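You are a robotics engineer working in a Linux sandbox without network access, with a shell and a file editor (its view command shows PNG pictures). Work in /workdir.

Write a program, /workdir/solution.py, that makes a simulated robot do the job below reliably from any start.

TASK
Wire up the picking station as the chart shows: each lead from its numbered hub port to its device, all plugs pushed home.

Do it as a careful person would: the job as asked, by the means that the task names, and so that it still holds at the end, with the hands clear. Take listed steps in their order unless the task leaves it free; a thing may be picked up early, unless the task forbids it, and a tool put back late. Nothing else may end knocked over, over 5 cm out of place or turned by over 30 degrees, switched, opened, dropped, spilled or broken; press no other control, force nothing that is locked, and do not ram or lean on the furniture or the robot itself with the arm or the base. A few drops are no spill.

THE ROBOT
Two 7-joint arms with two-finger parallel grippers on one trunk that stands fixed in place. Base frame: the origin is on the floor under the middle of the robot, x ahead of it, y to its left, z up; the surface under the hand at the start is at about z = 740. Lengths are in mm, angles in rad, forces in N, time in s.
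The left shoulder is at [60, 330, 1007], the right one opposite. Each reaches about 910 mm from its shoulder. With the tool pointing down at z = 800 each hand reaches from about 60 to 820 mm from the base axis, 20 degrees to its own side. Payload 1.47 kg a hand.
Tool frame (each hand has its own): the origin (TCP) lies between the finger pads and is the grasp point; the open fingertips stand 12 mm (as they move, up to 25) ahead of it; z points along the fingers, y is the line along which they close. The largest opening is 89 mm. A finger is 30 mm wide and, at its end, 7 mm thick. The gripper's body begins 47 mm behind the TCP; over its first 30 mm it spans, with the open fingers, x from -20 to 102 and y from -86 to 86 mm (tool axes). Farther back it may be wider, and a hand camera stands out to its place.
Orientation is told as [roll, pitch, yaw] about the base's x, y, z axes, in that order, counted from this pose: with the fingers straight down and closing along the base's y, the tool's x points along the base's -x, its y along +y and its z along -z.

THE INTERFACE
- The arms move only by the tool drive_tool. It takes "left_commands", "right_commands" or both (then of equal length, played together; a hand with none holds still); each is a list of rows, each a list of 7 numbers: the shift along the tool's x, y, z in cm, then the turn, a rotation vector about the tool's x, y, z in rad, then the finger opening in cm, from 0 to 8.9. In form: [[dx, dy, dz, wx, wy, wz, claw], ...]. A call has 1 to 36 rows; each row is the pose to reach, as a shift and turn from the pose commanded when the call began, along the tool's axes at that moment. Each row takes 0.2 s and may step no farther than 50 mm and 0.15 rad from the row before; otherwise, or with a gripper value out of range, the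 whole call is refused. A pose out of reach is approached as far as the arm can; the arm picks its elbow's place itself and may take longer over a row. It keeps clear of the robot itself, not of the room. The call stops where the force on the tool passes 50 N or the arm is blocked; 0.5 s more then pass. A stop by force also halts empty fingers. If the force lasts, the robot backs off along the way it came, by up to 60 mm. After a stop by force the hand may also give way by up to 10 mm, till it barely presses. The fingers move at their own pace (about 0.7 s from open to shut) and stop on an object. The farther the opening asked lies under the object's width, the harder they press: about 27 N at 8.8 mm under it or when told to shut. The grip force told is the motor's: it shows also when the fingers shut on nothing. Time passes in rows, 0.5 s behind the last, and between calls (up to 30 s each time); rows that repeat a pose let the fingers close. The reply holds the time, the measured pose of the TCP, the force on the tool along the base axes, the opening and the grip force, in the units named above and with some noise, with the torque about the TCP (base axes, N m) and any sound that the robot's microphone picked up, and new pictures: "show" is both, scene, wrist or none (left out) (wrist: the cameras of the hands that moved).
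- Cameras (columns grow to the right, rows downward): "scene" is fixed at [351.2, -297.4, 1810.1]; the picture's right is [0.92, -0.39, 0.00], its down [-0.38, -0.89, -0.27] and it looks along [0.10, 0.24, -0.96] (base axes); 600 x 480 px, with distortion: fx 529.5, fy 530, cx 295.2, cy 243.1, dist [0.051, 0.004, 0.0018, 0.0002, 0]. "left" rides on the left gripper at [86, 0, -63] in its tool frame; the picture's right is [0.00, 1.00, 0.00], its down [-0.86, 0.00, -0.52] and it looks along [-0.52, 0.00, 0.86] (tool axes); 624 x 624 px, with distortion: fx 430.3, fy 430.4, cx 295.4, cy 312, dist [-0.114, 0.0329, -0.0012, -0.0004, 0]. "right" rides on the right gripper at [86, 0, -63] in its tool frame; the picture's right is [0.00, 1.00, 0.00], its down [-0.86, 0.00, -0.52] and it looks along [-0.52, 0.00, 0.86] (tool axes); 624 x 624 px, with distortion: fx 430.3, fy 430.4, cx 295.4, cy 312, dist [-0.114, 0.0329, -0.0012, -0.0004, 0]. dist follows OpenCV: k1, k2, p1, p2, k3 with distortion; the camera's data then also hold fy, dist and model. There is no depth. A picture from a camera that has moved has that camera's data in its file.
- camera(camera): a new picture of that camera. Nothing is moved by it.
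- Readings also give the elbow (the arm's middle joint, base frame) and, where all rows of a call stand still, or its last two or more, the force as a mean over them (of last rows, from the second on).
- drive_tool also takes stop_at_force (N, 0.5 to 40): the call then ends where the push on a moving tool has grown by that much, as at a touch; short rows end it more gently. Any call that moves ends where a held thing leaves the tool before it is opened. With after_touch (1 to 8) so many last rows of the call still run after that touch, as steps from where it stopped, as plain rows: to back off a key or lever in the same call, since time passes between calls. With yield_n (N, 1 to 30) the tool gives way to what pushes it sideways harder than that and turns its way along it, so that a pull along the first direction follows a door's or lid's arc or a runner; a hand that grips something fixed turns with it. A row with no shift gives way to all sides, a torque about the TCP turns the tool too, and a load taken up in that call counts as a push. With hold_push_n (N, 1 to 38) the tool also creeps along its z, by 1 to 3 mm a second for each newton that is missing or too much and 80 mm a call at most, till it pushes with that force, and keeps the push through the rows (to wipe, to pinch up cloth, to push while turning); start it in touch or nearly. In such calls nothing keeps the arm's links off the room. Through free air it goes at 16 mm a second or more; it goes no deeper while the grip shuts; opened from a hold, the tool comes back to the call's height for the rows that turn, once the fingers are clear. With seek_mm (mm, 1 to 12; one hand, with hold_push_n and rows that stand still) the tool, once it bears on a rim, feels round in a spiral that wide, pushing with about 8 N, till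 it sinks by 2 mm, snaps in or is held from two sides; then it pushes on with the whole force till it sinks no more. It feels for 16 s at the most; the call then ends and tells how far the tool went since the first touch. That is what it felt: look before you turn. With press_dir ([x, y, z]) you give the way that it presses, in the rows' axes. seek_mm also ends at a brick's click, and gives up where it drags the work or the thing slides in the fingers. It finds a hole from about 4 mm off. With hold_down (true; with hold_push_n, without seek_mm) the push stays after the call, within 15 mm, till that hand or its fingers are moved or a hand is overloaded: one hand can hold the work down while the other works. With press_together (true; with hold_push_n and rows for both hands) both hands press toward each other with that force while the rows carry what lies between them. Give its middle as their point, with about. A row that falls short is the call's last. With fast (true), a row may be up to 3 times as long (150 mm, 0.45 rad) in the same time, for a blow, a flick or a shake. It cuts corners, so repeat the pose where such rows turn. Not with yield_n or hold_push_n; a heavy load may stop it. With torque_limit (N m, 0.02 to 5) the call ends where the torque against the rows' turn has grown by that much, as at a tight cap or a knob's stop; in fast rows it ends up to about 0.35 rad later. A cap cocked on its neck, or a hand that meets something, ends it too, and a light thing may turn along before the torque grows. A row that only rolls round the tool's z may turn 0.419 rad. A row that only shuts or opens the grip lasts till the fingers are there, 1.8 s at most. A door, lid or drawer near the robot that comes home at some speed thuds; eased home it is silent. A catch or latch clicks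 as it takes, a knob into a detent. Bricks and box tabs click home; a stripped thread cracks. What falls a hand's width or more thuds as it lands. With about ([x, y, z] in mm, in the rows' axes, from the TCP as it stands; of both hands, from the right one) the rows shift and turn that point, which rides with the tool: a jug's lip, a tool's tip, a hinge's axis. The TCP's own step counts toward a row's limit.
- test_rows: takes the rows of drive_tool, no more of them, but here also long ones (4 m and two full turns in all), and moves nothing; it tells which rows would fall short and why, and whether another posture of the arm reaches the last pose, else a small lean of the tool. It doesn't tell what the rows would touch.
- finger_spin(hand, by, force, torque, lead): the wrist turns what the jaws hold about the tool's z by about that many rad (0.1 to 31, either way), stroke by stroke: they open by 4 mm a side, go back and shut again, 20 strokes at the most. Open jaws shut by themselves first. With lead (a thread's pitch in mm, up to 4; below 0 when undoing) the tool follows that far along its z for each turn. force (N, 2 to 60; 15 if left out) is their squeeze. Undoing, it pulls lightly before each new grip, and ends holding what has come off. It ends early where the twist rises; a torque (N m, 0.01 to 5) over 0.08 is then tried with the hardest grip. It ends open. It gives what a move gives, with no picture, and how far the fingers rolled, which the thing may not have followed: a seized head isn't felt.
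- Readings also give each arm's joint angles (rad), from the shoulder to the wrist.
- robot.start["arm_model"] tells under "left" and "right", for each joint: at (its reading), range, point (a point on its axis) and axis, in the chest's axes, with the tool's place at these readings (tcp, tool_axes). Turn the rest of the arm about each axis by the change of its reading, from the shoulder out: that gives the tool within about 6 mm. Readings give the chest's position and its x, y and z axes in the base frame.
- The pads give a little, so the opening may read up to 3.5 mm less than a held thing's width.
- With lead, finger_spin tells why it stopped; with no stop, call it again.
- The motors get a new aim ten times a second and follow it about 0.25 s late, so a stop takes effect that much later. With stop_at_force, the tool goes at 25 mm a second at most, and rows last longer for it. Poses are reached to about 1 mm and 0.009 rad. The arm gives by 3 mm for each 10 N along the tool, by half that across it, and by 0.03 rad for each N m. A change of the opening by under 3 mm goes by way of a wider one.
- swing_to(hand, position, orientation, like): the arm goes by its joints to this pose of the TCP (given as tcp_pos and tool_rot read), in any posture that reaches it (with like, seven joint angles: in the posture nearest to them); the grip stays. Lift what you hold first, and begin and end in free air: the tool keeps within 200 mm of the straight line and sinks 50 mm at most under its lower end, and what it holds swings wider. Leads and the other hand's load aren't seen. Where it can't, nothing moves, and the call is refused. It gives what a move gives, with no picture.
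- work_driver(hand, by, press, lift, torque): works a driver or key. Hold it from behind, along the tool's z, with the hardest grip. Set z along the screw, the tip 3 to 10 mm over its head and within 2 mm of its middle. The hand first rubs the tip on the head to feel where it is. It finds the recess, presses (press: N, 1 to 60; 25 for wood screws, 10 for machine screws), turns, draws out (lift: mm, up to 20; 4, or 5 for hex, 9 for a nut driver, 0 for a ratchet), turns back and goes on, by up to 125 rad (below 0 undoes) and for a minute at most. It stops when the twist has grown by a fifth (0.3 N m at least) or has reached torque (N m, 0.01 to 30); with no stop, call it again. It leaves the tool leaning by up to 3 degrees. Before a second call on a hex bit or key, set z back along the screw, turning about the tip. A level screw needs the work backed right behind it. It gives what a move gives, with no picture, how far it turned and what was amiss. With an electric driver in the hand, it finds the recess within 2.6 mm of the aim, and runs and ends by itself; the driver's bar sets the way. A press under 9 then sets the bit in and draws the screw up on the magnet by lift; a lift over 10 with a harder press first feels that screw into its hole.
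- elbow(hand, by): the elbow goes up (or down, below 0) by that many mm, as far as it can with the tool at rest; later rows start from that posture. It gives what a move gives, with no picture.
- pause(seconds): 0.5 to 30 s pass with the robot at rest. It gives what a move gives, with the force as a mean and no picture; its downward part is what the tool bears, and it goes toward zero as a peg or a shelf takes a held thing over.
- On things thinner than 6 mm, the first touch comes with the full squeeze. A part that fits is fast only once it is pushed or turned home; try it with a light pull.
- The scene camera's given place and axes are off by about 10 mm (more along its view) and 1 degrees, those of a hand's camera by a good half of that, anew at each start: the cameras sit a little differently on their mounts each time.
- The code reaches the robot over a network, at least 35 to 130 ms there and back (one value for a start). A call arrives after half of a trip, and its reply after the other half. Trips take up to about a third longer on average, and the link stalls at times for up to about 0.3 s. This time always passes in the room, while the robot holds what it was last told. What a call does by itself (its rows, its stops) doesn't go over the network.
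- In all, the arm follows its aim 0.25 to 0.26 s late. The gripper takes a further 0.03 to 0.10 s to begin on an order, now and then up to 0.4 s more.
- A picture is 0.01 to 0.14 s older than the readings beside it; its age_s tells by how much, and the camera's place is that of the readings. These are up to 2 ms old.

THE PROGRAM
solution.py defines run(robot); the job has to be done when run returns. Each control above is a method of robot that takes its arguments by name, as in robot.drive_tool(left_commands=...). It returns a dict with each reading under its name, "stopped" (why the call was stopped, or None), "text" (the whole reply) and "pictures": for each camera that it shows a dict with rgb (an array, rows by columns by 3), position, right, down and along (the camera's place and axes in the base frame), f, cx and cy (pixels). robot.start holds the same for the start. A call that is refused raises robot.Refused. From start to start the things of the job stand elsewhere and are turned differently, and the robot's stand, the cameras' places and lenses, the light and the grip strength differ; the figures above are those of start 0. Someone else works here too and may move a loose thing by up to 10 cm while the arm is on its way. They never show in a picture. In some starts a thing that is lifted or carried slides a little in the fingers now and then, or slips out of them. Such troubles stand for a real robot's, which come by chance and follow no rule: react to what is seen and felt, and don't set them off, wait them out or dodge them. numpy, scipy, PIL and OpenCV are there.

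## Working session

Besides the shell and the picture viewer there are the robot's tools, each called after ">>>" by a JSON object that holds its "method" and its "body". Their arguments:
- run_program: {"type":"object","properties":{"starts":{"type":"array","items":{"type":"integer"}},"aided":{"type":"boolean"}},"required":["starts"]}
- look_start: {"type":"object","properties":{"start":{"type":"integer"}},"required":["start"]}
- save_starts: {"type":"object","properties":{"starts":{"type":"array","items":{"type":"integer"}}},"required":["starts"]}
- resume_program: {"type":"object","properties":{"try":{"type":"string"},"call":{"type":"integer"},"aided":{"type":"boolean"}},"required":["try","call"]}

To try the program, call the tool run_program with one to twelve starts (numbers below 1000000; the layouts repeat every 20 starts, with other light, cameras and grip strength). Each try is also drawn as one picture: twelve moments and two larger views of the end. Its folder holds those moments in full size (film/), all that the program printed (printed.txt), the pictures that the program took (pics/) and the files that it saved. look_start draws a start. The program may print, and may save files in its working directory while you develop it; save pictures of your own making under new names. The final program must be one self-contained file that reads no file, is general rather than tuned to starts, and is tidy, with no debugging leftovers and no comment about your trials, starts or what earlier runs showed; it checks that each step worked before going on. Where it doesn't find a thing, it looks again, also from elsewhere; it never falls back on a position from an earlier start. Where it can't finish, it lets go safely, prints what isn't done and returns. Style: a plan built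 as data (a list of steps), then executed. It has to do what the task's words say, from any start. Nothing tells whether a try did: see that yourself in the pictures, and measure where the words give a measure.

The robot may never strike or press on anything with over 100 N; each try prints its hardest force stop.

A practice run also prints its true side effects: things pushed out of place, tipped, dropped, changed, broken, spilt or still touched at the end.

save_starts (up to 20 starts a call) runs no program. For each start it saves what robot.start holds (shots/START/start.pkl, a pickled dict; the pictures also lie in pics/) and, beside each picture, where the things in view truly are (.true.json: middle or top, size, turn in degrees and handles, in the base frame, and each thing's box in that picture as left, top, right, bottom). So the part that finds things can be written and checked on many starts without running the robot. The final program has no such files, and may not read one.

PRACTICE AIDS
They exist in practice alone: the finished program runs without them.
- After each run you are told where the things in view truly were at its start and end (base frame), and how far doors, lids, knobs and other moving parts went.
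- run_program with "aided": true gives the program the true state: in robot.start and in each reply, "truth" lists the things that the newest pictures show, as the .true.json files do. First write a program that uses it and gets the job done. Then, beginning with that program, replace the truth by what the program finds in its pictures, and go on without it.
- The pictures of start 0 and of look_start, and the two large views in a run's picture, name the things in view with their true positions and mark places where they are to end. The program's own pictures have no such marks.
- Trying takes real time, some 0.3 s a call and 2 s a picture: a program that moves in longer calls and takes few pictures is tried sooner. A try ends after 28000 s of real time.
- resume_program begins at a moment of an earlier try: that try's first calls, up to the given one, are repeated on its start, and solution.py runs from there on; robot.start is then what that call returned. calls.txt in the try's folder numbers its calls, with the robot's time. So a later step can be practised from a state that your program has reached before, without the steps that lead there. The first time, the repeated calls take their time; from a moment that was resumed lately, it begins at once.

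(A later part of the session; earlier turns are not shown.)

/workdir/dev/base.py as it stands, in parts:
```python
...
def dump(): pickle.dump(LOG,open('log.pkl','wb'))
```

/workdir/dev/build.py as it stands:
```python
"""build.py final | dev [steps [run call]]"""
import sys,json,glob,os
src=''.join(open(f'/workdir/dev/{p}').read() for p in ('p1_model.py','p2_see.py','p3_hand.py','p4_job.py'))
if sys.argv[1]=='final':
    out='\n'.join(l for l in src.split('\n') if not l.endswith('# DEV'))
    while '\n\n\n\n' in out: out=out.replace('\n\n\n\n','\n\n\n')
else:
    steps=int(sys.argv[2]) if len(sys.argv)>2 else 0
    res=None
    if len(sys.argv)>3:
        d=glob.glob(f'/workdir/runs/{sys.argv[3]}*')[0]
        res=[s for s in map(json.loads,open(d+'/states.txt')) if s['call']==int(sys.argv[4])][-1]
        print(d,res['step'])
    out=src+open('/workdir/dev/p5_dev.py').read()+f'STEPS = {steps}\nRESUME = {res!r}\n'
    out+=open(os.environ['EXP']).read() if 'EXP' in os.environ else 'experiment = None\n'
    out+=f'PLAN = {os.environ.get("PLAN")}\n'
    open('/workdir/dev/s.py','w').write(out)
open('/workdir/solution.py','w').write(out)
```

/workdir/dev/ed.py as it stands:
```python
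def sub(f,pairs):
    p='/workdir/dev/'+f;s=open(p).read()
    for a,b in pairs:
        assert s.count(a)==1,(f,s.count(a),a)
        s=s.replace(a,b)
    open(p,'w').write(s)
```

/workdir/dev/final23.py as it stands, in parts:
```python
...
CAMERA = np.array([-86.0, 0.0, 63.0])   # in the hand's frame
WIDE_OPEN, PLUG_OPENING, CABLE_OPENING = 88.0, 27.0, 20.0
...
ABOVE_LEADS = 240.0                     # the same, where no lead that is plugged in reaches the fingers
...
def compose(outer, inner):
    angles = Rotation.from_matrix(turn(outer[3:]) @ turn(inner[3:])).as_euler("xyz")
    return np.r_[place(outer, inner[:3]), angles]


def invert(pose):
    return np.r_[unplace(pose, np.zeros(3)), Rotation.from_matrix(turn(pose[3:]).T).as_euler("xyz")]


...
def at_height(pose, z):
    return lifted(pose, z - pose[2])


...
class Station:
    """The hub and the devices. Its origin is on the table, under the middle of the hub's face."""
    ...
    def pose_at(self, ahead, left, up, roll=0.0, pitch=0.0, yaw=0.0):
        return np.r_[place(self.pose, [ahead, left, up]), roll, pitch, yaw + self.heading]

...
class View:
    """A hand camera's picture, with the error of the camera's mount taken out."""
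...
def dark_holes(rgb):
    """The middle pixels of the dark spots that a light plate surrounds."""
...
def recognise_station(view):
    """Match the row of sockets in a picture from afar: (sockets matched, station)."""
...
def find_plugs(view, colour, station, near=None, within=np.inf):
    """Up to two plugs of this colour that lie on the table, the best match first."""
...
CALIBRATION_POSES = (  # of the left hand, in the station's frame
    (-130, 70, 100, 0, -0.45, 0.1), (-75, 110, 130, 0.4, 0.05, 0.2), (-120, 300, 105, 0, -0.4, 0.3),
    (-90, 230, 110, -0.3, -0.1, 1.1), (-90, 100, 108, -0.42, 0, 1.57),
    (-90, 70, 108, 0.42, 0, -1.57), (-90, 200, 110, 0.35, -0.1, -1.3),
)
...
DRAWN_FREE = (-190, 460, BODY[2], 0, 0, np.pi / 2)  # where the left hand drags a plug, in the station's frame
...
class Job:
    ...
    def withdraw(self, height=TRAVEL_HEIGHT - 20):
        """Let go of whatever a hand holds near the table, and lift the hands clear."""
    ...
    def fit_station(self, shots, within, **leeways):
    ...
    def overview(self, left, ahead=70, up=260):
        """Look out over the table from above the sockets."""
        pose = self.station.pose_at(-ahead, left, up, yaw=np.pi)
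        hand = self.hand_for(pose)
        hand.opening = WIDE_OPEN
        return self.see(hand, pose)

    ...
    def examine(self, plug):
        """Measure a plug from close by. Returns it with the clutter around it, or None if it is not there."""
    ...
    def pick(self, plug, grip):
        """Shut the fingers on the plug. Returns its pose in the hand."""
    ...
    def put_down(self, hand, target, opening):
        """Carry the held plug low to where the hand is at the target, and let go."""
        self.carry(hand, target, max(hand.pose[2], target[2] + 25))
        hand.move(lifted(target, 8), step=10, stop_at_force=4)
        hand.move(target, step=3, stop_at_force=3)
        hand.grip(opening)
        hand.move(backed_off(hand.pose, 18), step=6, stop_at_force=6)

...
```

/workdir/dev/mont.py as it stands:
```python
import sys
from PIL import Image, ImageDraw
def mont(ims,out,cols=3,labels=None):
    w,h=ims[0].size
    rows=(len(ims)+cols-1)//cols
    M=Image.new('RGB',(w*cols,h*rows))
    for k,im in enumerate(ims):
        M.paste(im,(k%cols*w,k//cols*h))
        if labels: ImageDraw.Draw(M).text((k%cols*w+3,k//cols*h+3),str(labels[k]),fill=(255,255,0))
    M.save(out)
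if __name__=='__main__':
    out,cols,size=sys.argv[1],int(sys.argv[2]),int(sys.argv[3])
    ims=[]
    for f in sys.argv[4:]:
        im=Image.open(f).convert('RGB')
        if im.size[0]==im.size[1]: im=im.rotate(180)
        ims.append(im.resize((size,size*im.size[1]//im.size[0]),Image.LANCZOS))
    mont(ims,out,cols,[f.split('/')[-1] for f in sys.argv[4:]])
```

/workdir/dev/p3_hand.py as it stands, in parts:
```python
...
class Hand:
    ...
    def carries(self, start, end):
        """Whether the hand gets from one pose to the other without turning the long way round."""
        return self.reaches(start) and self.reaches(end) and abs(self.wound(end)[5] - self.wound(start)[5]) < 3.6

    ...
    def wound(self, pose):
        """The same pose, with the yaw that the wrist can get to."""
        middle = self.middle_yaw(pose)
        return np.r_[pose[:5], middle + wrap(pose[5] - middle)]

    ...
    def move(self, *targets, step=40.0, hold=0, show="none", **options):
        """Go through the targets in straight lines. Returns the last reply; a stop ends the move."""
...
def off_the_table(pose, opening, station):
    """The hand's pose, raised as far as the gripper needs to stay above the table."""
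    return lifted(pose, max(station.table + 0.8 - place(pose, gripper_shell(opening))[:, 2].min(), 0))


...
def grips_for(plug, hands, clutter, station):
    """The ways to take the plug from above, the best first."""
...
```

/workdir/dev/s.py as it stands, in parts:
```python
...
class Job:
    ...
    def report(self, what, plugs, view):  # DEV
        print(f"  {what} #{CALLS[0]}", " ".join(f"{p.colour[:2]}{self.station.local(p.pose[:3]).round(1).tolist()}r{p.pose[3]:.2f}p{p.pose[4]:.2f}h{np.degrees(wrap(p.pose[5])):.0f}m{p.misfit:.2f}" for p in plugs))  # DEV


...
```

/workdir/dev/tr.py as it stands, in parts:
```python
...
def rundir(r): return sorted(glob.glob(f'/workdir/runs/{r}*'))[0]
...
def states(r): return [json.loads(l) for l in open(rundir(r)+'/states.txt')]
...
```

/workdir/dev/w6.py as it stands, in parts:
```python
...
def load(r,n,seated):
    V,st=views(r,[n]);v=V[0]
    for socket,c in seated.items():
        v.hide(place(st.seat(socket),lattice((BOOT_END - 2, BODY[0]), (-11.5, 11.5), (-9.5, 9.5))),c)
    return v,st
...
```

```bash
cd /workdir/dev; python3 - <<'E'
from PIL import Image
import mont,glob
ns=[568,569,570,582,583,584,597,598,599,632,633,635,648,649,650,664,665,666]
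ims=[]
for n in ns:
    f=glob.glob(f'/workdir/runs/041_start312/pics/{n}_*.png')[0]
    im=Image.open(f).convert('RGB').rotate(180)
    ims.append(im.crop((112,60,532,480)).resize((315,315),Image.LANCZOS))
mont.mont(ims,'/workdir/v/a.png',6,ns)
E
cat p2_see.py
```

```text
# ---------------------------------------------------------------- pictures

class View:
    """A hand camera's picture, with the error of the camera's mount taken out."""

    def __init__(self, picture, mount=np.zeros(6)):
        self.picture = picture
        self.rgb = picture["rgb"]
        axes = np.stack([picture["right"], picture["down"], picture["along"]], 1)
        self.eye = picture["position"] + axes @ mount[:3]
        self.axes = axes @ Rotation.from_rotvec(mount[3:]).as_matrix()
        self.focal = np.array([picture["f"], picture.get("fy", picture["f"])])
        self.centre = np.array([picture["cx"], picture["cy"]])
        self.lens = np.asarray(picture.get("dist", np.zeros(5)), float)
        self.labels = None
        self.distances = {}

    def distort(self, x, y):
        k1, k2, p1, p2, k3 = self.lens
        r2 = x * x + y * y
        radial = 1 + r2 * (k1 + r2 * (k2 + r2 * k3))
        return np.stack([x * radial + 2 * p1 * x * y + p2 * (r2 + 2 * x * x),
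                         y * radial + 2 * p2 * x * y + p1 * (r2 + 2 * y * y)], -1)

    def project(self, points):
        """Pixel (column, row) and mm per pixel of each point."""
        local = (points - self.eye) @ self.axes
        depth = np.maximum(local[..., 2], 1.0)
        pixels = self.distort(local[..., 0] / depth, local[..., 1] / depth) * self.focal + self.centre
        return pixels, depth / self.focal[0]

    def rays(self, pixels):
        seen = (np.asarray(pixels, float) - self.centre) / self.focal
        flat = seen.copy()
        for _ in range(8):
            flat += seen - self.distort(flat[..., 0], flat[..., 1])
        return np.concatenate([flat, np.ones_like(flat[..., :1])], -1) @ self.axes.T

    def on_level(self, pixels, z):
        rays = self.rays(pixels)
        return self.eye + rays * (z - self.eye[2]) / np.minimum(rays[..., 2:], -1e-3)

    def label_at(self, pixels):
        rows, columns = self.labels.shape
        column, row = np.rint(pixels[..., 0]), np.rint(pixels[..., 1])
        inside = (column >= 0) & (column < columns) & (row >= 0) & (row < rows)
        found = self.labels[np.clip(row, 0, rows - 1).astype(int), np.clip(column, 0, columns - 1).astype(int)]
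        return np.where(inside, found, HIDDEN)

    def shows_other_lead(self, points, colour):
        labels = self.label_at(self.project(points)[0])
        return (labels > HIDDEN) & (labels != LABEL[colour])

    def hull(self, points):
        """A mask of the pixels that the points' convex hull covers."""
        mask = np.zeros(self.rgb.shape[:2], np.uint8)
        pixels = np.clip(self.project(points)[0], -2000, 2000)
        cv2.fillConvexPoly(mask, cv2.convexHull(np.rint(pixels).astype(np.int32)), 1)
        return mask > 0

    def classify(self, station):
        """Label each pixel as bare table, a lead's colour, or hidden by something else."""
        rows, columns = self.rgb.shape[:2]
        rgb = cv2.GaussianBlur(self.rgb.astype(np.float32), (0, 0), 0.7)
        grid = np.stack(np.meshgrid(np.arange(1.5, columns, 4), np.arange(1.5, rows, 4)), -1)
        ground = self.on_level(grid, station.table + BODY[2])
        ahead = station.in_front(ground)
        bench = (ahead > 0) & (np.linalg.norm(ground - station.pose[:3], axis=-1) < 800)
        bench &= ~station.hides(ground, self.eye)
        small = cv2.resize(rgb, bench.shape[::-1], interpolation=cv2.INTER_AREA)
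        sample = small[bench & (ahead < BENCH_DEPTH)]
        if len(sample) < 200:
            sample = small.reshape(-1, 3)
        grey = np.median(sample[sample.mean(1) > 0.55 * np.percentile(sample.mean(1), 80)], 0)

        rgb /= grey
        hue, saturation, value = cv2.split(cv2.cvtColor(rgb, cv2.COLOR_RGB2HSV))
        bench = cv2.resize(bench.astype(np.uint8), (columns, rows), interpolation=cv2.INTER_NEAREST) > 0
        neutral = bench & (saturation < 0.22) & (value > 0.4)
        brightness = rgb.mean(-1)
        relative = brightness / table_brightness(brightness, neutral)
        self.labels = np.where(bench & (value > 0.4) & (saturation < 0.3), BARE, HIDDEN).astype(np.uint8)
        self.labels[neutral & (relative > 1.2)] = LABEL["white"]
        for colour, (first, last, least) in HUES.items():
            own = ((hue - first) % 360 < last - first) & (saturation > least) & (value > 0.33)
            if colour == "blue":  # the hub is a duller blue
                own &= bench | (saturation > 0.5)
            self.labels[own] = LABEL[colour]
        return self

    def hide(self, points, colour):
        self.labels[self.hull(points) & (self.labels == LABEL[colour])] = HIDDEN
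        self.distances.pop(colour, None)

    def probe(self, points, colour):
        """How far outside this colour's patches each point appears (mm), and the label there."""
        if colour not in self.distances:
            own = (self.labels == LABEL[colour]).astype(np.uint8)
            outside = cv2.distanceTransform(1 - own, cv2.DIST_L2, 5)
            inside = cv2.distanceTransform(own, cv2.DIST_L2, 5)
            signed = np.where(own > 0, 0.5 - inside, np.minimum(outside, 200) - 0.5)
            self.distances[colour] = cv2.GaussianBlur(signed.astype(np.float32), (0, 0), 0.8)
        pixels, scale = self.project(points)
        distance = ndimage.map_coordinates(
            self.distances[colour], [pixels[..., 1], pixels[..., 0]], order=1, mode="nearest")
        return distance * scale, self.label_at(pixels)


def table_brightness(brightness, neutral):
    """The bare table's brightness around each pixel, with the white lead left out."""
    size = (brightness.shape[1] // 4, brightness.shape[0] // 4)
    small = cv2.resize(brightness, size, interpolation=cv2.INTER_AREA)
    usable = cv2.resize(neutral.astype(np.float32), size, interpolation=cv2.INTER_AREA) > 0.99
    level = np.ones_like(small)
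    for sigma in (20, 10, 7):
        weight = (usable & (small < 1.17 * level)).astype(np.float32)
        level = (cv2.GaussianBlur(small * weight, (0, 0), sigma) + 0.01 * level) / (
            cv2.GaussianBlur(weight, (0, 0), sigma) + 0.01)
    window = np.ones((23, 23), np.uint8)
    darkest = cv2.erode(np.where(usable, small, 9).astype(np.float32), window)
    level = np.maximum(level, cv2.dilate(np.where(darkest < 9, darkest, 0).astype(np.float32), window))
    return cv2.resize(level, brightness.shape[::-1], interpolation=cv2.INTER_LINEAR)


# ---------------------------------------------------------------- finding the station

def dark_holes(rgb):
    """The middle pixels of the dark spots that a light plate surrounds."""
    grey = cv2.GaussianBlur(rgb.astype(np.float32).mean(2), (0, 0), 0.6)
    rows, columns = grey.shape
    found = []
    for threshold in (22, 30, 40, 52, 66, 82, 100, 120, 145):
        count, blobs, stats, centres = cv2.connectedComponentsWithStats((grey < threshold).astype(np.uint8))
        for i in range(1, count):
            x, y, w, h, area = stats[i]
            compact = area >= max(3, 0.5 * w * h) and max(w, h) <= min(70, 3.8 * min(w, h))
            if not compact or min(x, y, columns - x - w, rows - y - h) < 8:
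                continue
            if any(np.hypot(*(centres[i] - other)) < max(w, h) / 2 + 1 for other in found):
                continue
            window = np.s_[y - 8:y + h + 8, x - 8:x + w + 8]
            patch, blob = grey[window], blobs[window] == i
            away = cv2.distanceTransform((~blob).astype(np.uint8), cv2.DIST_L2, 3)
            rim = min(6.0, max(2.5, 0.25 * min(w, h) + 1.5))
            ring = patch[(away > rim) & (away <= rim + 1.5)]
            dark, light = np.percentile(patch[blob], 20), np.median(ring)
            if np.percentile(ring, 5) < 0.8 * light or light < max(1.8 * dark, dark + 25):
                continue
            weight = np.clip(2 * (light - patch) / (light - dark) - 0.5, 0, 1) * (away <= rim)
            found.append(np.array(ndimage.center_of_mass(weight))[::-1] + [x - 8, y - 8])
    return np.reshape(found, (-1, 2))


def recognise_station(view):
    """Match the row of sockets in a picture from afar: (sockets matched, station)."""
    points = view.on_level(dark_holes(view.rgb), TABLE_LEVEL + SOCKET_HEIGHT)[:, :2]
    points = points[np.linalg.norm(points - view.eye[:2], axis=1) < 900]
    lefts = np.array(list(SOCKETS.values()), float)
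    best, station = 0.0, None
        length = np.linalg.norm(a - b)
        if length < 130 or a[1] - b[1] < 0.8 * length:
            continue
        for i, j in zip(*np.nonzero(np.abs((lefts[:, None] - lefts) / length - 1) < 0.06)):
            leftward = (a - b) / (lefts[i] - lefts[j])
            middle = a - lefts[i] * leftward
            gaps = np.linalg.norm((middle + lefts[:, None] * leftward)[:, None] - points, axis=-1).min(1)
            score = np.maximum(1 - (gaps / 7) ** 2, 0).sum()
            if score > best:
                best = score
                station = Station(*middle, TABLE_LEVEL, np.arctan2(-leftward[0], leftward[1]))
    return best, station


def match_holes(view, pixels, station, within):
    """Pairs of a socket's index and the pixel of its hole."""
    rays = view.rays(pixels)
    ahead = (station.pose[:3] - view.eye) @ station.inward / np.maximum(rays @ station.inward, 1e-3)
    points = view.eye + rays * ahead[:, None]
    pairs = []
    for index, hole in enumerate(station.holes()):
        gaps = np.linalg.norm(points - hole, axis=1)
        if len(gaps) and gaps.min() < within:
            pairs.append((index, pixels[gaps.argmin()]))
    return pairs


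def adjust(station, mounts, sightings, leeway, wobble=0.0):
    """Fit the station's place on the table and both cameras' mounts to the holes seen.

    A sighting is (side, picture, pairs); leeway is that of the table's level, and
    wobble that of each picture's pose, as a share of a mount's.
    Returns the station, the mounts and the usual error in pixels.
    """
    sides = list(mounts)
    slack = np.array([6, 6, 6, 0.012, 0.012, 0.012])
    noise = 0.1 if wobble else 0.5  # pixels

    def unpack(x):
        shifts = x[4:].reshape(-1, 6) * slack
        return Station(*x[:4]), dict(zip(sides, shifts)), shifts[len(sides):] * wobble

    def errors(x):
        fitted, fitted_mounts, wobbles = unpack(x)
        holes = fitted.holes()
        return np.concatenate([
            (View(picture, fitted_mounts[side] + shift).project(holes[[i for i, _ in pairs]])[0]
             - [pixel for _, pixel in pairs]).ravel()
            for (side, picture, pairs), shift in itertools.zip_longest(sightings, wobbles, fillvalue=0)])

    def residuals(x):
        return np.r_[errors(x) / noise, x[4:], (x[2] - station.table) / leeway]

    x = np.concatenate([station.pose[[0, 1, 2, 5]], *(mounts[side] / slack for side in sides),
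                        np.zeros(6 * len(sightings) if wobble else 0)])
    for loss in ("soft_l1", "cauchy"):
        x = least_squares(residuals, x, loss=loss, f_scale=2, x_scale="jac", max_nfev=30).x
    return (*unpack(x)[:2], np.median(np.abs(errors(x))))


# ---------------------------------------------------------------- finding plugs

def body_edges():
    """Points along the body's twelve edges, with the normals of the two faces at each."""
    points, first, second = [], [], []
    unit = np.eye(3)
    for along, count in enumerate((7, 5, 3)):
        b, c = [axis for axis in range(3) if axis != along]
        for sign_b, sign_c, t in itertools.product((-1, 1), (-1, 1), np.linspace(-0.85, 0.85, count)):
            points.append((t * unit[along] + sign_b * unit[b] + sign_c * unit[c]) * (BODY - ROUNDING))
            first.append(sign_b * unit[b])
            second.append(sign_c * unit[c])
    return np.array(points), np.array(first), np.array(second)


EDGE_POINTS, EDGE_FIRST, EDGE_SECOND = body_edges()
BOOT_AXIS = lattice([-16.0, -18.0, -20.0, -22.0, -23.5, -27.0], [0], [0])
BOOT_RADII = np.array([3.3, 3.05, 2.8, 2.55, 2.35, 2.0])
CORE_POINTS = np.r_[lattice([-11, -4, 4, 11], [-4.5, 0, 4.5], [5.5]), BOOT_AXIS]
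BODY_CORNERS = lattice((-1, 1), (-1, 1), (-1, 1)) * BODY


def outline(poses, view, colour):
    """For plugs at these poses: points on the outline in the plug's frame, and which of them show."""
    rotations = turn(poses[:, 3:])
    eyes = np.einsum("ni,nij->nj", view.eye - poses[:, :3], rotations)[:, None]
    sight = eyes - EDGE_POINTS
    a, b = (sight * EDGE_FIRST).sum(-1), (sight * EDGE_SECOND).sum(-1)
    if colour == "white":  # only the faces that look upward are brighter than the table
        a, b = (np.where(rotations[:, 2] @ normals.T > 0.5, facing, np.minimum(facing, -0.7 * np.abs(other)))
                for normals, facing, other in ((EDGE_FIRST, a, b), (EDGE_SECOND, b, a)))
    outward = np.abs(b)[..., None] * EDGE_FIRST + np.abs(a)[..., None] * EDGE_SECOND
    outward /= np.hypot(a, b)[..., None] + 1e-9
    body = EDGE_POINTS + ROUNDING * outward
    length, width, height = TIPS[colour]
    tip = np.array([BODY[0] + length + 0.5, width / 2 + 0.7, height / 2 + 0.7])
    body_shows = ((a * b < 0)
                  & ~crosses_box(body, sight, np.array([-50, -4.2, -4.2]), np.array([-BODY[0], 4.2, 4.2]), -1, 1)
                  & ~crosses_box(body, sight, np.array([BODY[0], -tip[1], -tip[2]]), tip))
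    across = np.cross([1, 0, 0], eyes)
    across /= np.linalg.norm(across, axis=-1, keepdims=True)
    boot = np.concatenate([BOOT_AXIS + sign * BOOT_RADII[:, None] * across for sign in (-1, 1)], 1)
    boot_shows = ~crosses_box(boot, eyes - boot, -BODY - 0.7, BODY + 0.7, -1, 1)
    return np.concatenate([body, boot], 1), np.concatenate([body_shows, boot_shows], 1)


def place_all(poses, points):
    return poses[:, None, :3] + points @ turn(poses[:, 3:]).transpose(0, 2, 1)


def misfit(poses, views, colour, limit=2.0):
    """From 0, where a plug at the pose explains the pictures, to 1."""
    poses = np.atleast_2d(poses)
    total = np.zeros(len(poses))
    for view in views:
        points, shows = outline(poses, view, colour)
        distance, label = view.probe(place_all(poses, points), colour)
        covered = (label != BARE) & (label != LABEL[colour])
        edge = np.minimum(np.abs(distance) / limit, np.where(covered, 0.55, np.where(distance < 0, 0.8, 1)))
        label = view.probe(place_all(poses, CORE_POINTS), colour)[1]
        core = np.where(label == LABEL[colour], 0, np.where(label == BARE, 1, 0.55))
        total += 0.7 * (edge * shows).sum(1) / np.maximum(shows.sum(1), 1) + 0.3 * core.mean(1)
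    return total / len(views)


def refine(pose, views, colour, spread, frame=np.zeros(6)):
    """Pull the plug's outline onto the colour's edges. pose is in frame; spread is each number's leeway."""
    spread = np.asarray(spread, float)
    steps = np.r_[np.zeros((1, 6)), np.diag([0.2, 0.2, 0.2, 0.02, 0.015, 0.015])]
    start = np.array(pose, float)
    change = np.zeros(6)  # in units of spread
    for scale in (3.0, 3.0, 2.0, 2.0, 1.5, 1.2, 1.0, 0.8, 0.8, 0.8):
        tried = start + change * spread + steps
        rotations = turn(frame[3:]) @ turn(tried[:, 3:])
        tried = np.c_[place(frame, tried[:, :3]), Rotation.from_matrix(rotations).as_euler("xyz")]
        normal, gradient = np.eye(6), change.copy()
        for view in views:
            points, shows = outline(tried[:1], view, colour)
            distance, label = view.probe(place_all(tried, points[shows]), colour)
            usable = (label[0] == BARE) | (label[0] == LABEL[colour]) | (distance[0] < 0.5 * scale)
            weight = usable / (1 + (distance[0] / scale) ** 2) ** 2 / 0.6 ** 2
            slope = (distance[1:] - distance[0]) * (spread / np.diag(steps[1:]))[:, None]
            normal += (slope * weight) @ slope.T
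            gradient += (slope * weight) @ distance[0]
        change -= np.linalg.solve(normal, gradient)
    return start + change * spread


FLAT = (20, 20, 0, 0, 0, 1.0)  # leeway of a plug that lies flat on the table
LOOSE = (20, 20, 6, 0.25, 0.15, 1.0)
DOUBTFUL = 0.33  # misfit


@dataclass
class Plug:
    colour: str
    pose: np.ndarray
    misfit: float

    def gap(self, point):
        return np.linalg.norm(self.pose[:2] - point[:2])

    def to_the_left(self, point):
        return unplace(levelled(self.pose), point[:3])[1]


def distinct(fits, worst):
    """The best two fits that are not of the same plug."""
    plugs = []
    for plug in sorted(fits, key=lambda fit: fit.misfit):
        if plug.misfit < worst and all(plug.gap(other.pose) > 13.5 for other in plugs):
            plugs.append(plug)
    return plugs[:2]


def find_plugs(view, colour, station, near=None, within=np.inf):
    """Up to two plugs of this colour that lie on the table, the best match first."""
    level = station.table + BODY[2]
    own = view.labels == LABEL[colour]
    solid = own | ((view.labels > HIDDEN) & (view.labels != LABEL["white"]))
    thickness = cv2.distanceTransform(solid.astype(np.uint8), cv2.DIST_L2, 5)
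    rows, columns = np.nonzero(own & (thickness > 2.5))
    centres = view.on_level(np.c_[columns, rows], level)
    local = station.local(centres)
    thickness = thickness[rows, columns] * view.project(centres)[1]
    keep = ((thickness > 4.6) & (thickness < 22) & (local[:, 0] < -6) & (local[:, 0] > -BENCH_DEPTH - 60)
            & (np.abs(local[:, 1]) < 650))
    if near is not None:
        keep &= np.linalg.norm(centres[:, :2] - near[:2], axis=1) < within
    spots = np.unique(np.rint(centres[keep, :2] / 3), axis=0) * 3
    if not len(spots):
        return []
    spots = spots[::len(spots) // 400 + 1]
    headings = np.arange(24) * np.pi / 12
    poses = np.zeros((len(spots) * len(headings), 6))
    poses[:, :2], poses[:, 2], poses[:, 5] = np.repeat(spots, len(headings), 0), level, np.tile(headings, len(spots))
    rough = misfit(poses, [view], colour, limit=4.0)

    fits = []
    while len(fits) < 8 and rough.min() < 0.6:
        start = poses[rough.argmin()]
        pose = refine(start, [view], colour, FLAT)
        fits.append(Plug(colour, pose, misfit(pose, [view], colour)[0]))
        alike = (np.linalg.norm(poses[:, :2] - start[:2], axis=1) < 9) & (np.abs(wrap(poses[:, 5] - start[5])) < 1)
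        rough[alike] = 1
    return distinct(fits, 0.5)


def twins_beside(plug, view, station):
    """The lead's other plug, if it lies so near that the stiff cable takes it along with this one."""
    return [twin for twin in find_plugs(view, plug.colour, station)
            if 13.5 < twin.gap(plug.pose) < 120 and twin.misfit < DOUBTFUL]


def measure_plug(plug, views, station):
    """Fit a plug to several pictures: flat on the table, unless a tilted pose is clearly better."""
    flat = np.r_[plug.pose[:2], station.table + BODY[2], 0, 0, plug.pose[5]]
    flat = refine(flat, views, plug.colour, FLAT)
    best = Plug(plug.colour, flat, misfit(flat, views, plug.colour)[0])
    bar = best.misfit - 0.04
    if best.misfit < 0.13:
        return best
    for up, roll in ((0, 0), (2, -0.6), (2, 0.6), (2, np.pi / 2), (9, 0), (20, 0)):
        pose = refine(flat + [0, 0, up, roll, 0, 0], views, plug.colour, LOOSE)
        sunk = station.table - (place(pose, BODY_CORNERS)[:, 2].min() + 0.5)
        pose = lifted(pose, max(sunk, 0))
        pose[3] = wrap(2 * pose[3]) / 2
        score = misfit(pose, views, plug.colour)[0]
        if score < bar:
            best, bar = Plug(plug.colour, pose, score), score
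    return best


def measure_plugs(views, colour, station, near):
    """The plugs of this colour near a place, as all the close views show them."""
    guesses = sorted((guess for view in views for guess in find_plugs(view, colour, station, near, 70)),
                     key=lambda guess: guess.misfit)
    fits = []
    for guess in guesses:
        if not any(guess.gap(fit.pose) < 4 and abs(wrap(guess.pose[5] - fit.pose[5])) < 0.3 for fit in fits):
            fits.append(measure_plug(guess, views, station))
    return distinct(fits, 0.42)


def sticks_out(view, colour, seat):
    """How far a plug stands out from its seat, going by its rear edge; None if it does not show there."""
    outs = np.arange(-3, 12, 0.25)
    rear = lattice(-BODY[0] - outs, np.arange(-12, 13), [BODY[2] - 0.4])

    def width(ahead):
        labels = view.label_at(view.project(place(seat, rear + [ahead, 0, 0]))[0])
        return (labels == LABEL[colour]).reshape(len(outs), -1).sum(1)

    drop = np.mean([width(step) - width(-step) for step in (0.25, 0.75, 1.5, 3)], 0)
    return outs[drop.argmax()] if drop.max() > 5 else None


# ---------------------------------------------------------------- following cables

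STRIDE = 4.0
BENDS = np.array([-0.5, -0.28, -0.12, 0, 0.12, 0.28, 0.5])  # from one stride to the next


def follow_cable(view, plug, other_end, station):
    """A point for each mm from the plug's front to that of the other end, as if all lay on the table; or None."""
    axis = lattice(np.arange(BODY[0], BOOT_END - 3, -1), [0], [0])
    first, last = (view.on_level(view.project(place(pose, axis))[0], station.table + CABLE_RADIUS)
                   for pose in (plug.pose, other_end))
    paths, headings, costs = first[None, -1:], plug.pose[5:] + np.pi, np.zeros(1)
    least, best = 45.0, None
    for length in np.arange(STRIDE, 1.3 * CABLE_LENGTH, STRIDE):
        parents = np.repeat(np.arange(len(costs)), len(BENDS))
        headings = (headings[:, None] + BENDS).ravel()
        points = paths[parents, -1] + STRIDE * np.c_[np.cos(headings), np.sin(headings), 0 * headings]
        distance, label = view.probe(points, plug.colour)
        astray = np.minimum(np.interp(distance, [-2, -0.1, 1, 4], [0, 0.15, 1.5, 4]), np.where(label == BARE, 4, 1.5))
        costs = (costs[:, None] + 3 * BENDS ** 2).ravel() + astray
        order = costs.argsort()
        cells = np.rint(np.c_[points[:, :2] / 2, wrap(headings) / 0.3])[order] @ [1e6, 100, 1]
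        kept = order[np.sort(np.unique(cells, return_index=True)[1])[:2000]]
        paths = np.concatenate([paths[parents[kept]], points[kept, None]], 1)
        retraced = (np.linalg.norm(paths[:, :-4] - paths[:, -1:], axis=-1) < 0.7 * STRIDE).any(1)
        headings, costs = headings[kept], costs[kept] + retraced
        there = np.linalg.norm(paths[:, -1] - last[-1], axis=1) < 5
        totals = np.where(there, costs + abs(length - CABLE_LENGTH) / 4, np.inf)
        if totals.min() < least:
            least, best = totals.min(), np.r_[paths[totals.argmin()], last[-1:]]
    follow_cable.cost = least  # DEV
    if best is None:
        return None
    return np.concatenate([first[:-1], *np.linspace(best[:-1], best[1:], 4, endpoint=False, axis=1), last[::-1]])


def passes_under(view, cable, colour, station):
    """How many mm along the cable it goes under the finished lead of this colour, each time that it does."""
    covered = (view.label_at(view.project(cable)[0]) == LABEL[colour]) & (station.beside_loop(colour, cable) < 1.3)
    runs = ndimage.find_objects(ndimage.label(ndimage.binary_closing(covered, np.ones(4)))[0])
    return [(run.start + run.stop) // 2 for run, in runs if run.stop - run.start > 1]
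```

View /workdir/v/a.png

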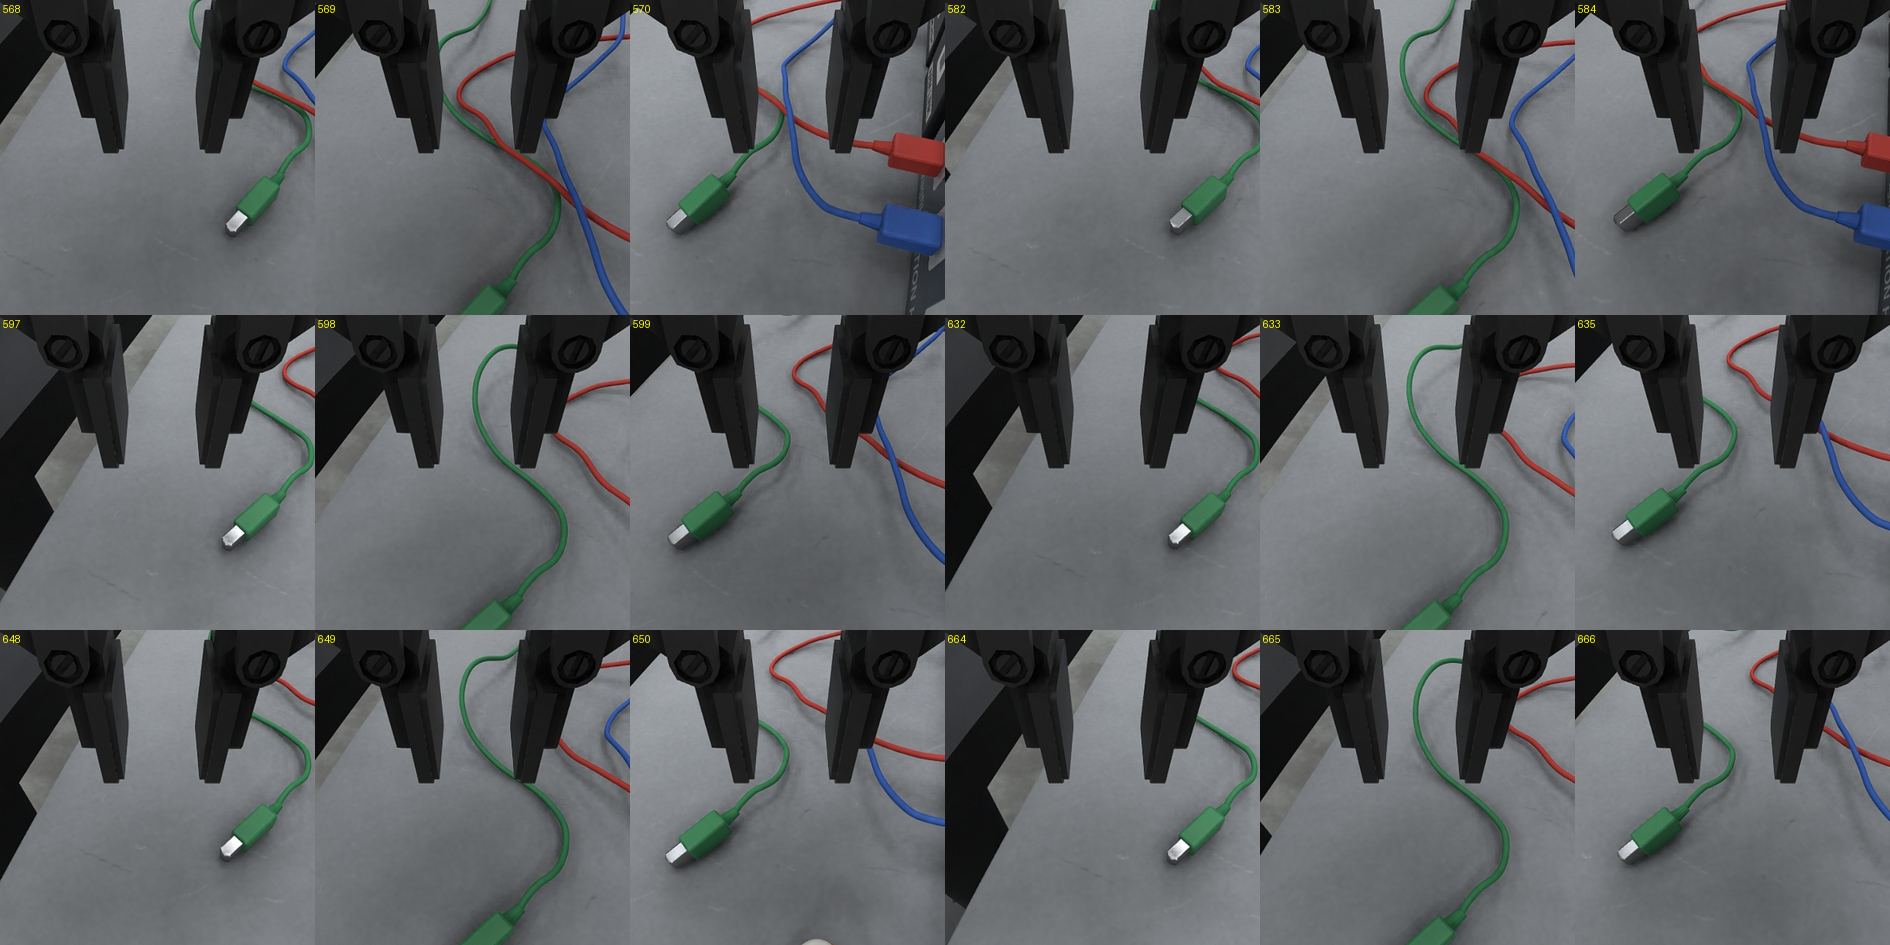

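```bash
cd /workdir/dev; cat ov.py; python3 ov.py 041_start312 15 282 470
```

```text
"""ov.py RUN [first last size] : overview pictures of a try without trace"""
import sys,glob,os,json,mont
from PIL import Image
d=sorted(glob.glob(f'/workdir/runs/{sys.argv[1]}*'))[0]
F=[f for f in sorted(glob.glob(d+'/pics/*.png'),key=lambda f:int(os.path.basename(f).split('_')[0])) if 'scene' not in f]
O=[]
for i,f in enumerate(F):
    j=json.load(open(f[:-4]+'.json'))
    if j['position'][2]>1000 and j['along'][0]<-0.4: O.append((os.path.basename(f)[:-4],f,j))
if len(sys.argv)<3: print([(n,round(j['position'][1])) for n,f,j in O])
else:
    a,b,size=map(int,sys.argv[2:5]); O=[o for o in O if a<=int(o[0].split('_')[0])<=b]
    mont.mont([Image.open(f).convert('RGB').crop((0,0,624,450)).resize((size,size*450//624),Image.LANCZOS) for n,f,j in O],'/workdir/v/a.png',1900//size,[o[0] for o in O])
```

View /workdir/v/a.png

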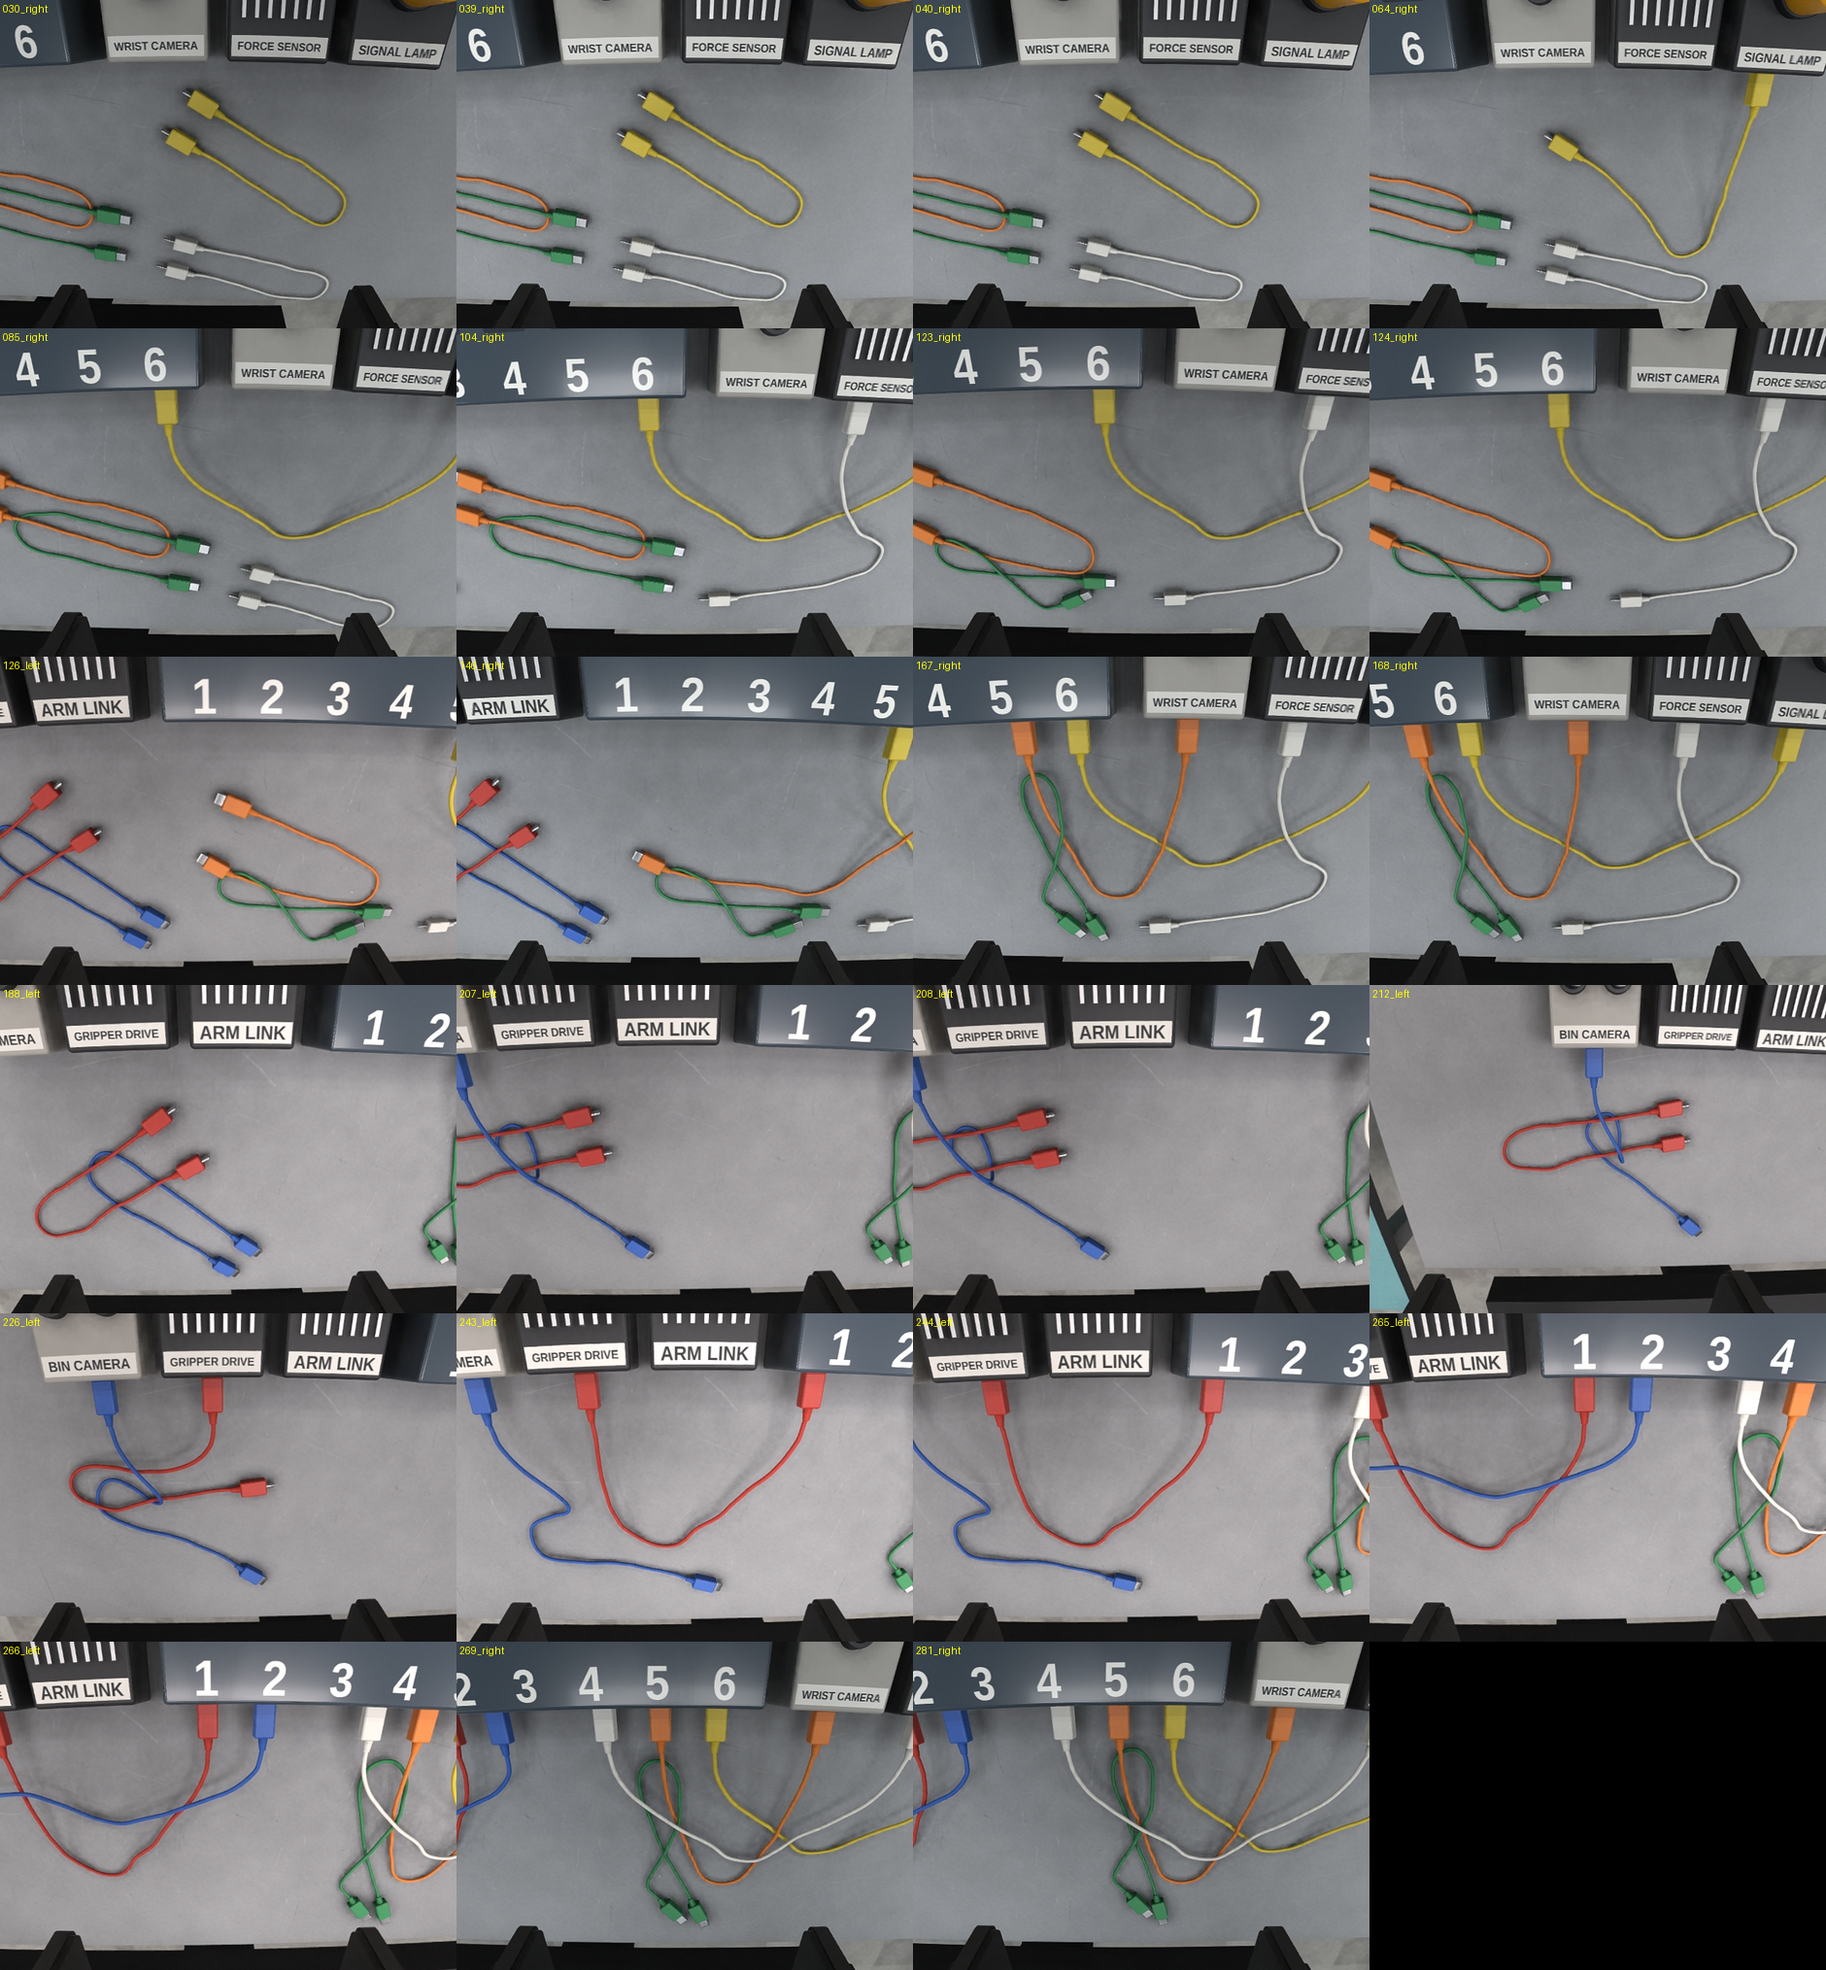

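```bash
cd /workdir/dev; python3 build.py dev; cat > recal.py <<'E'
"""recal.py RUN : write states.txt-like base state for a try of the final build"""
import sys,glob,os,json,pickle,tr
from s import *
d=tr.rundir(sys.argv[1])
F=[f for f in sorted(glob.glob(d+'/pics/*.png'),key=lambda f:int(os.path.basename(f).split('_')[0])) if 'scene' not in f]
print([os.path.basename(f) for f in F[:20]])
class R: start=pickle.load(open('../shots/12/start.pkl','rb')); Refused=Exception
job=Job(R)
for f in F[:2]:
    m,st=recognise_station(View(tr.pic(f)))
    if m>5.5: job.station=st;break
shots=[]
for f in F[2:16]:
    p=tr.pic(f); shots.append((os.path.basename(f).split('_')[1][:-4],p,dark_holes(p['rgb'])))
frontal = shots[::len(CALIBRATION_POSES)]
for chosen, within, leeway in ((frontal, 22, 3), (shots, 16, 10), (shots, 8, 10)):
    job.fit_station(chosen, within, leeway=leeway)
job.station = Station(*job.station.pose[:2], 740.0, job.station.heading)
job.fit_station(shots, 3, leeway=0.15, wobble=0.07)
json.dump(dict(station=[*job.station.pose[:3], job.station.heading],hands=[dict(mount=h.mount.tolist(),yaw=0,opening=88) for h in job.hands]),open(d+'/base.json','w'))
E
python3 recal.py 041_start312; grep -h "  table" ../runs/039_*/printed.txt ../runs/040_*/printed.txt 2>/dev/null | head; sed -n '258,270p' ../runs/041_start312/calls.txt; ls ../runs | tail -45 | tr '\n' ' '; cp final23.py ../solution.py
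```

```text
['000_left.png', '000_right.png', '004_left.png', '005_left.png', '007_left.png', '008_left.png', '009_left.png', '013_left.png', '014_left.png', '020_right.png', '021_right.png', '022_right.png', '024_right.png', '025_right.png', '028_right.png', '029_right.png', '030_right.png', '039_right.png', '040_right.png', '042_right.png']
calibration [ 542.55 -101.05  738.85    0.      0.      0.57] 0.04 [-0.35  1.9   1.11 -2.8   8.11  9.85] [-0.04  1.9  -3.94 -3.08 -2.55 -2.86] [4, 4]
calibration [ 544.4  -100.73  739.37    0.      0.      3.1 ] 0.32 [-0.63  4.29  1.39  3.68  9.76  7.2 ] [-0.26  2.04 -1.75 -8.9  -0.17 -4.72] [4, 3, 2, 3, 6, 7, 7, 4, 3, 3, 2, 6, 6, 7]
calibration [ 544.4  -100.73  739.37    0.      0.      3.1 ] 0.32 [-0.63  4.29  1.39  3.68  9.76  7.2 ] [-0.26  2.04 -1.75 -8.9  -0.17 -4.72] [4, 3, 2, 3, 6, 7, 7, 4, 3, 3, 2, 6, 6, 7]
calibration [ 544.3  -100.64  739.96    0.      0.      0.48] 0.03 [-0.73  4.41  1.43  1.86 10.83  9.86] [ 0.48  3.03 -2.82 -5.3  -3.11 -2.55] [4, 3, 2, 3, 6, 7, 7, 4, 3, 3, 2, 6, 6, 7]
  table 740.1 [-0.3  0.5  0.1] [ 464.8  -150.7   765.1     0.      0.     -1.57]
  table 740.0 [ 0.5 -0.1  0.8] [ 414.9  -209.3   765.     -0.      0.     -1.57]
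  table 739.9 [ 0.3 -0.9 -0.6] [ 384.9  -250.4   764.9     0.      0.     -1.57]
  table 740.1 [-0.7 -0.1 -0.7] [ 465.4  -199.6   765.1     0.      0.     -1.57]
  table 740.4 [-0.8 -1.1  0.6] [ 464.4  -149.1   765.4     0.01    0.     -1.57]
  table 739.9 [ 0.2 -0.1  0.7] [ 414.3  -209.9   764.9     0.     -0.     -1.57]
  table 740.1 [-0.5  0.2  1.4] [ 465.9  -201.4   765.1    -0.      0.     -1.57]
  table 740.2 [-0.2  0.5  0.9] [ 465.6  -201.7   765.2     0.      0.     -1.57]
258 718.6 s drive_tool
259 719.9 s drive_tool
260 728.2 s drive_tool
261 730.8 s drive_tool
262 733.5 s drive_tool
263 737.2 s drive_tool
264 738.7 s drive_tool
265 740.2 s drive_tool
266 747.5 s drive_tool
267 750.5 s drive_tool
268 754.9 s drive_tool
269 755.9 s drive_tool
270 757.8 s drive_tool
031_start131 031_start132 032_start134 032_start135 032_start136 032_start137 032_start138 032_start139 032_start145 032_start146 032_start152 033_start152 034_start152 035_start152 036_start152 037_start152 038_start152 039_start165 039_start166 039_start168 039_start172 039_start185 039_start186 039_start192 039_start212 040_start300 040_start301 040_start302 040_start303 040_start304 040_start305 040_start306 040_start307 040_start308 040_start309 041_start310 041_start311 041_start312 041_start313 041_start314 041_start315 041_start316 041_start317 041_start318 041_start319 
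```

```bash
cd /workdir/dev; python3 - <<'E'
from ed import sub
sub('build.py',[("""        res=[s for s in map(json.loads,open(d+'/states.txt')) if s['call']==int(sys.argv[4])][-1]
""","""        if 'OPEN' in os.environ:
            res=json.load(open(d+'/base.json')); CH=dict(red=("HUB 1", "GRIPPER DRIVE"),blue=("HUB 2", "BIN CAMERA"),green=("HUB 3", "ARM LINK"),white=("HUB 4", "FORCE SENSOR"),orange=("HUB 5", "WRIST CAMERA"),yellow=("HUB 6", "SIGNAL LAMP"))
            res.update(call=int(sys.argv[4]),step=None,seated={s:c for c in CH for s in CH[c] if s not in os.environ['OPEN'].split(',')},last_left={},begun=list(CH),laid={})
        else: res=[s for s in map(json.loads,open(d+'/states.txt')) if s['call']==int(sys.argv[4])][-1]
""")])
E
cat > e_draw.py <<'E'
WHICH = 0
def experiment(job):
    view = job.overview(-60)
    plugs = sorted(find_plugs(view, "green", job.station), key=lambda p: -p.pose[1])
    job.report("ov", plugs, view)
    plug, clutter = job.examine(plugs[WHICH])
    hand = job.hands[0]
    spot = job.station.pose_at(*DRAWN_FREE)
    best = None
    for grip in grips_for(plug, [hand], clutter, job.station):
        if grip.hold.part == "ends": continue
        best = grip; break
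    print(best.hold, best.cost, best.pose)
    held = job.pick(plug, best)
    target = off_the_table(compose(spot, invert(held)), PLUG_OPENING, job.station)
    print(hand.carries(best.pose, target), hand.wound(best.pose), hand.wound(target))
    level = target[2] + 35
    hand.move(at_height(hand.pose, level), step=15)
    for pose in np.linspace(hand.pose, hand.wound(at_height(target, level)), 9)[1:]:
        r = hand.move(pose, step=15, hold=1, stop_at_force=6, show="scene")
        print(hand.pose, hand.force, hand.width, bool(r["stopped"]))
    job.put_down(hand, target, PLUG_OPENING)
    job.withdraw(ABOVE_LEADS)
    for left in (300, 0, -200):
        view = job.overview(left)
        job.report("ov", find_plugs(view, "green", job.station), view)
E
OPEN="HUB 3,ARM LINK" EXP=e_draw.py python3 build.py dev 0 041_start312 265; python3 - <<'E'
from PIL import Image
import mont
ims=[Image.open(f'/workdir/runs/041_start312/pics/{n}.png').convert('RGB').crop(b).resize((600,900),Image.LANCZOS) for n,b in (('167_right',(80,60,300,390)),('269_right',(160,60,380,390)),('266_left',(404,70,624,400)))]
mont.mont(ims,'/workdir/v/a.png',3,[167,269,266])
E
```

```text
/workdir/runs/041_start312 None
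```

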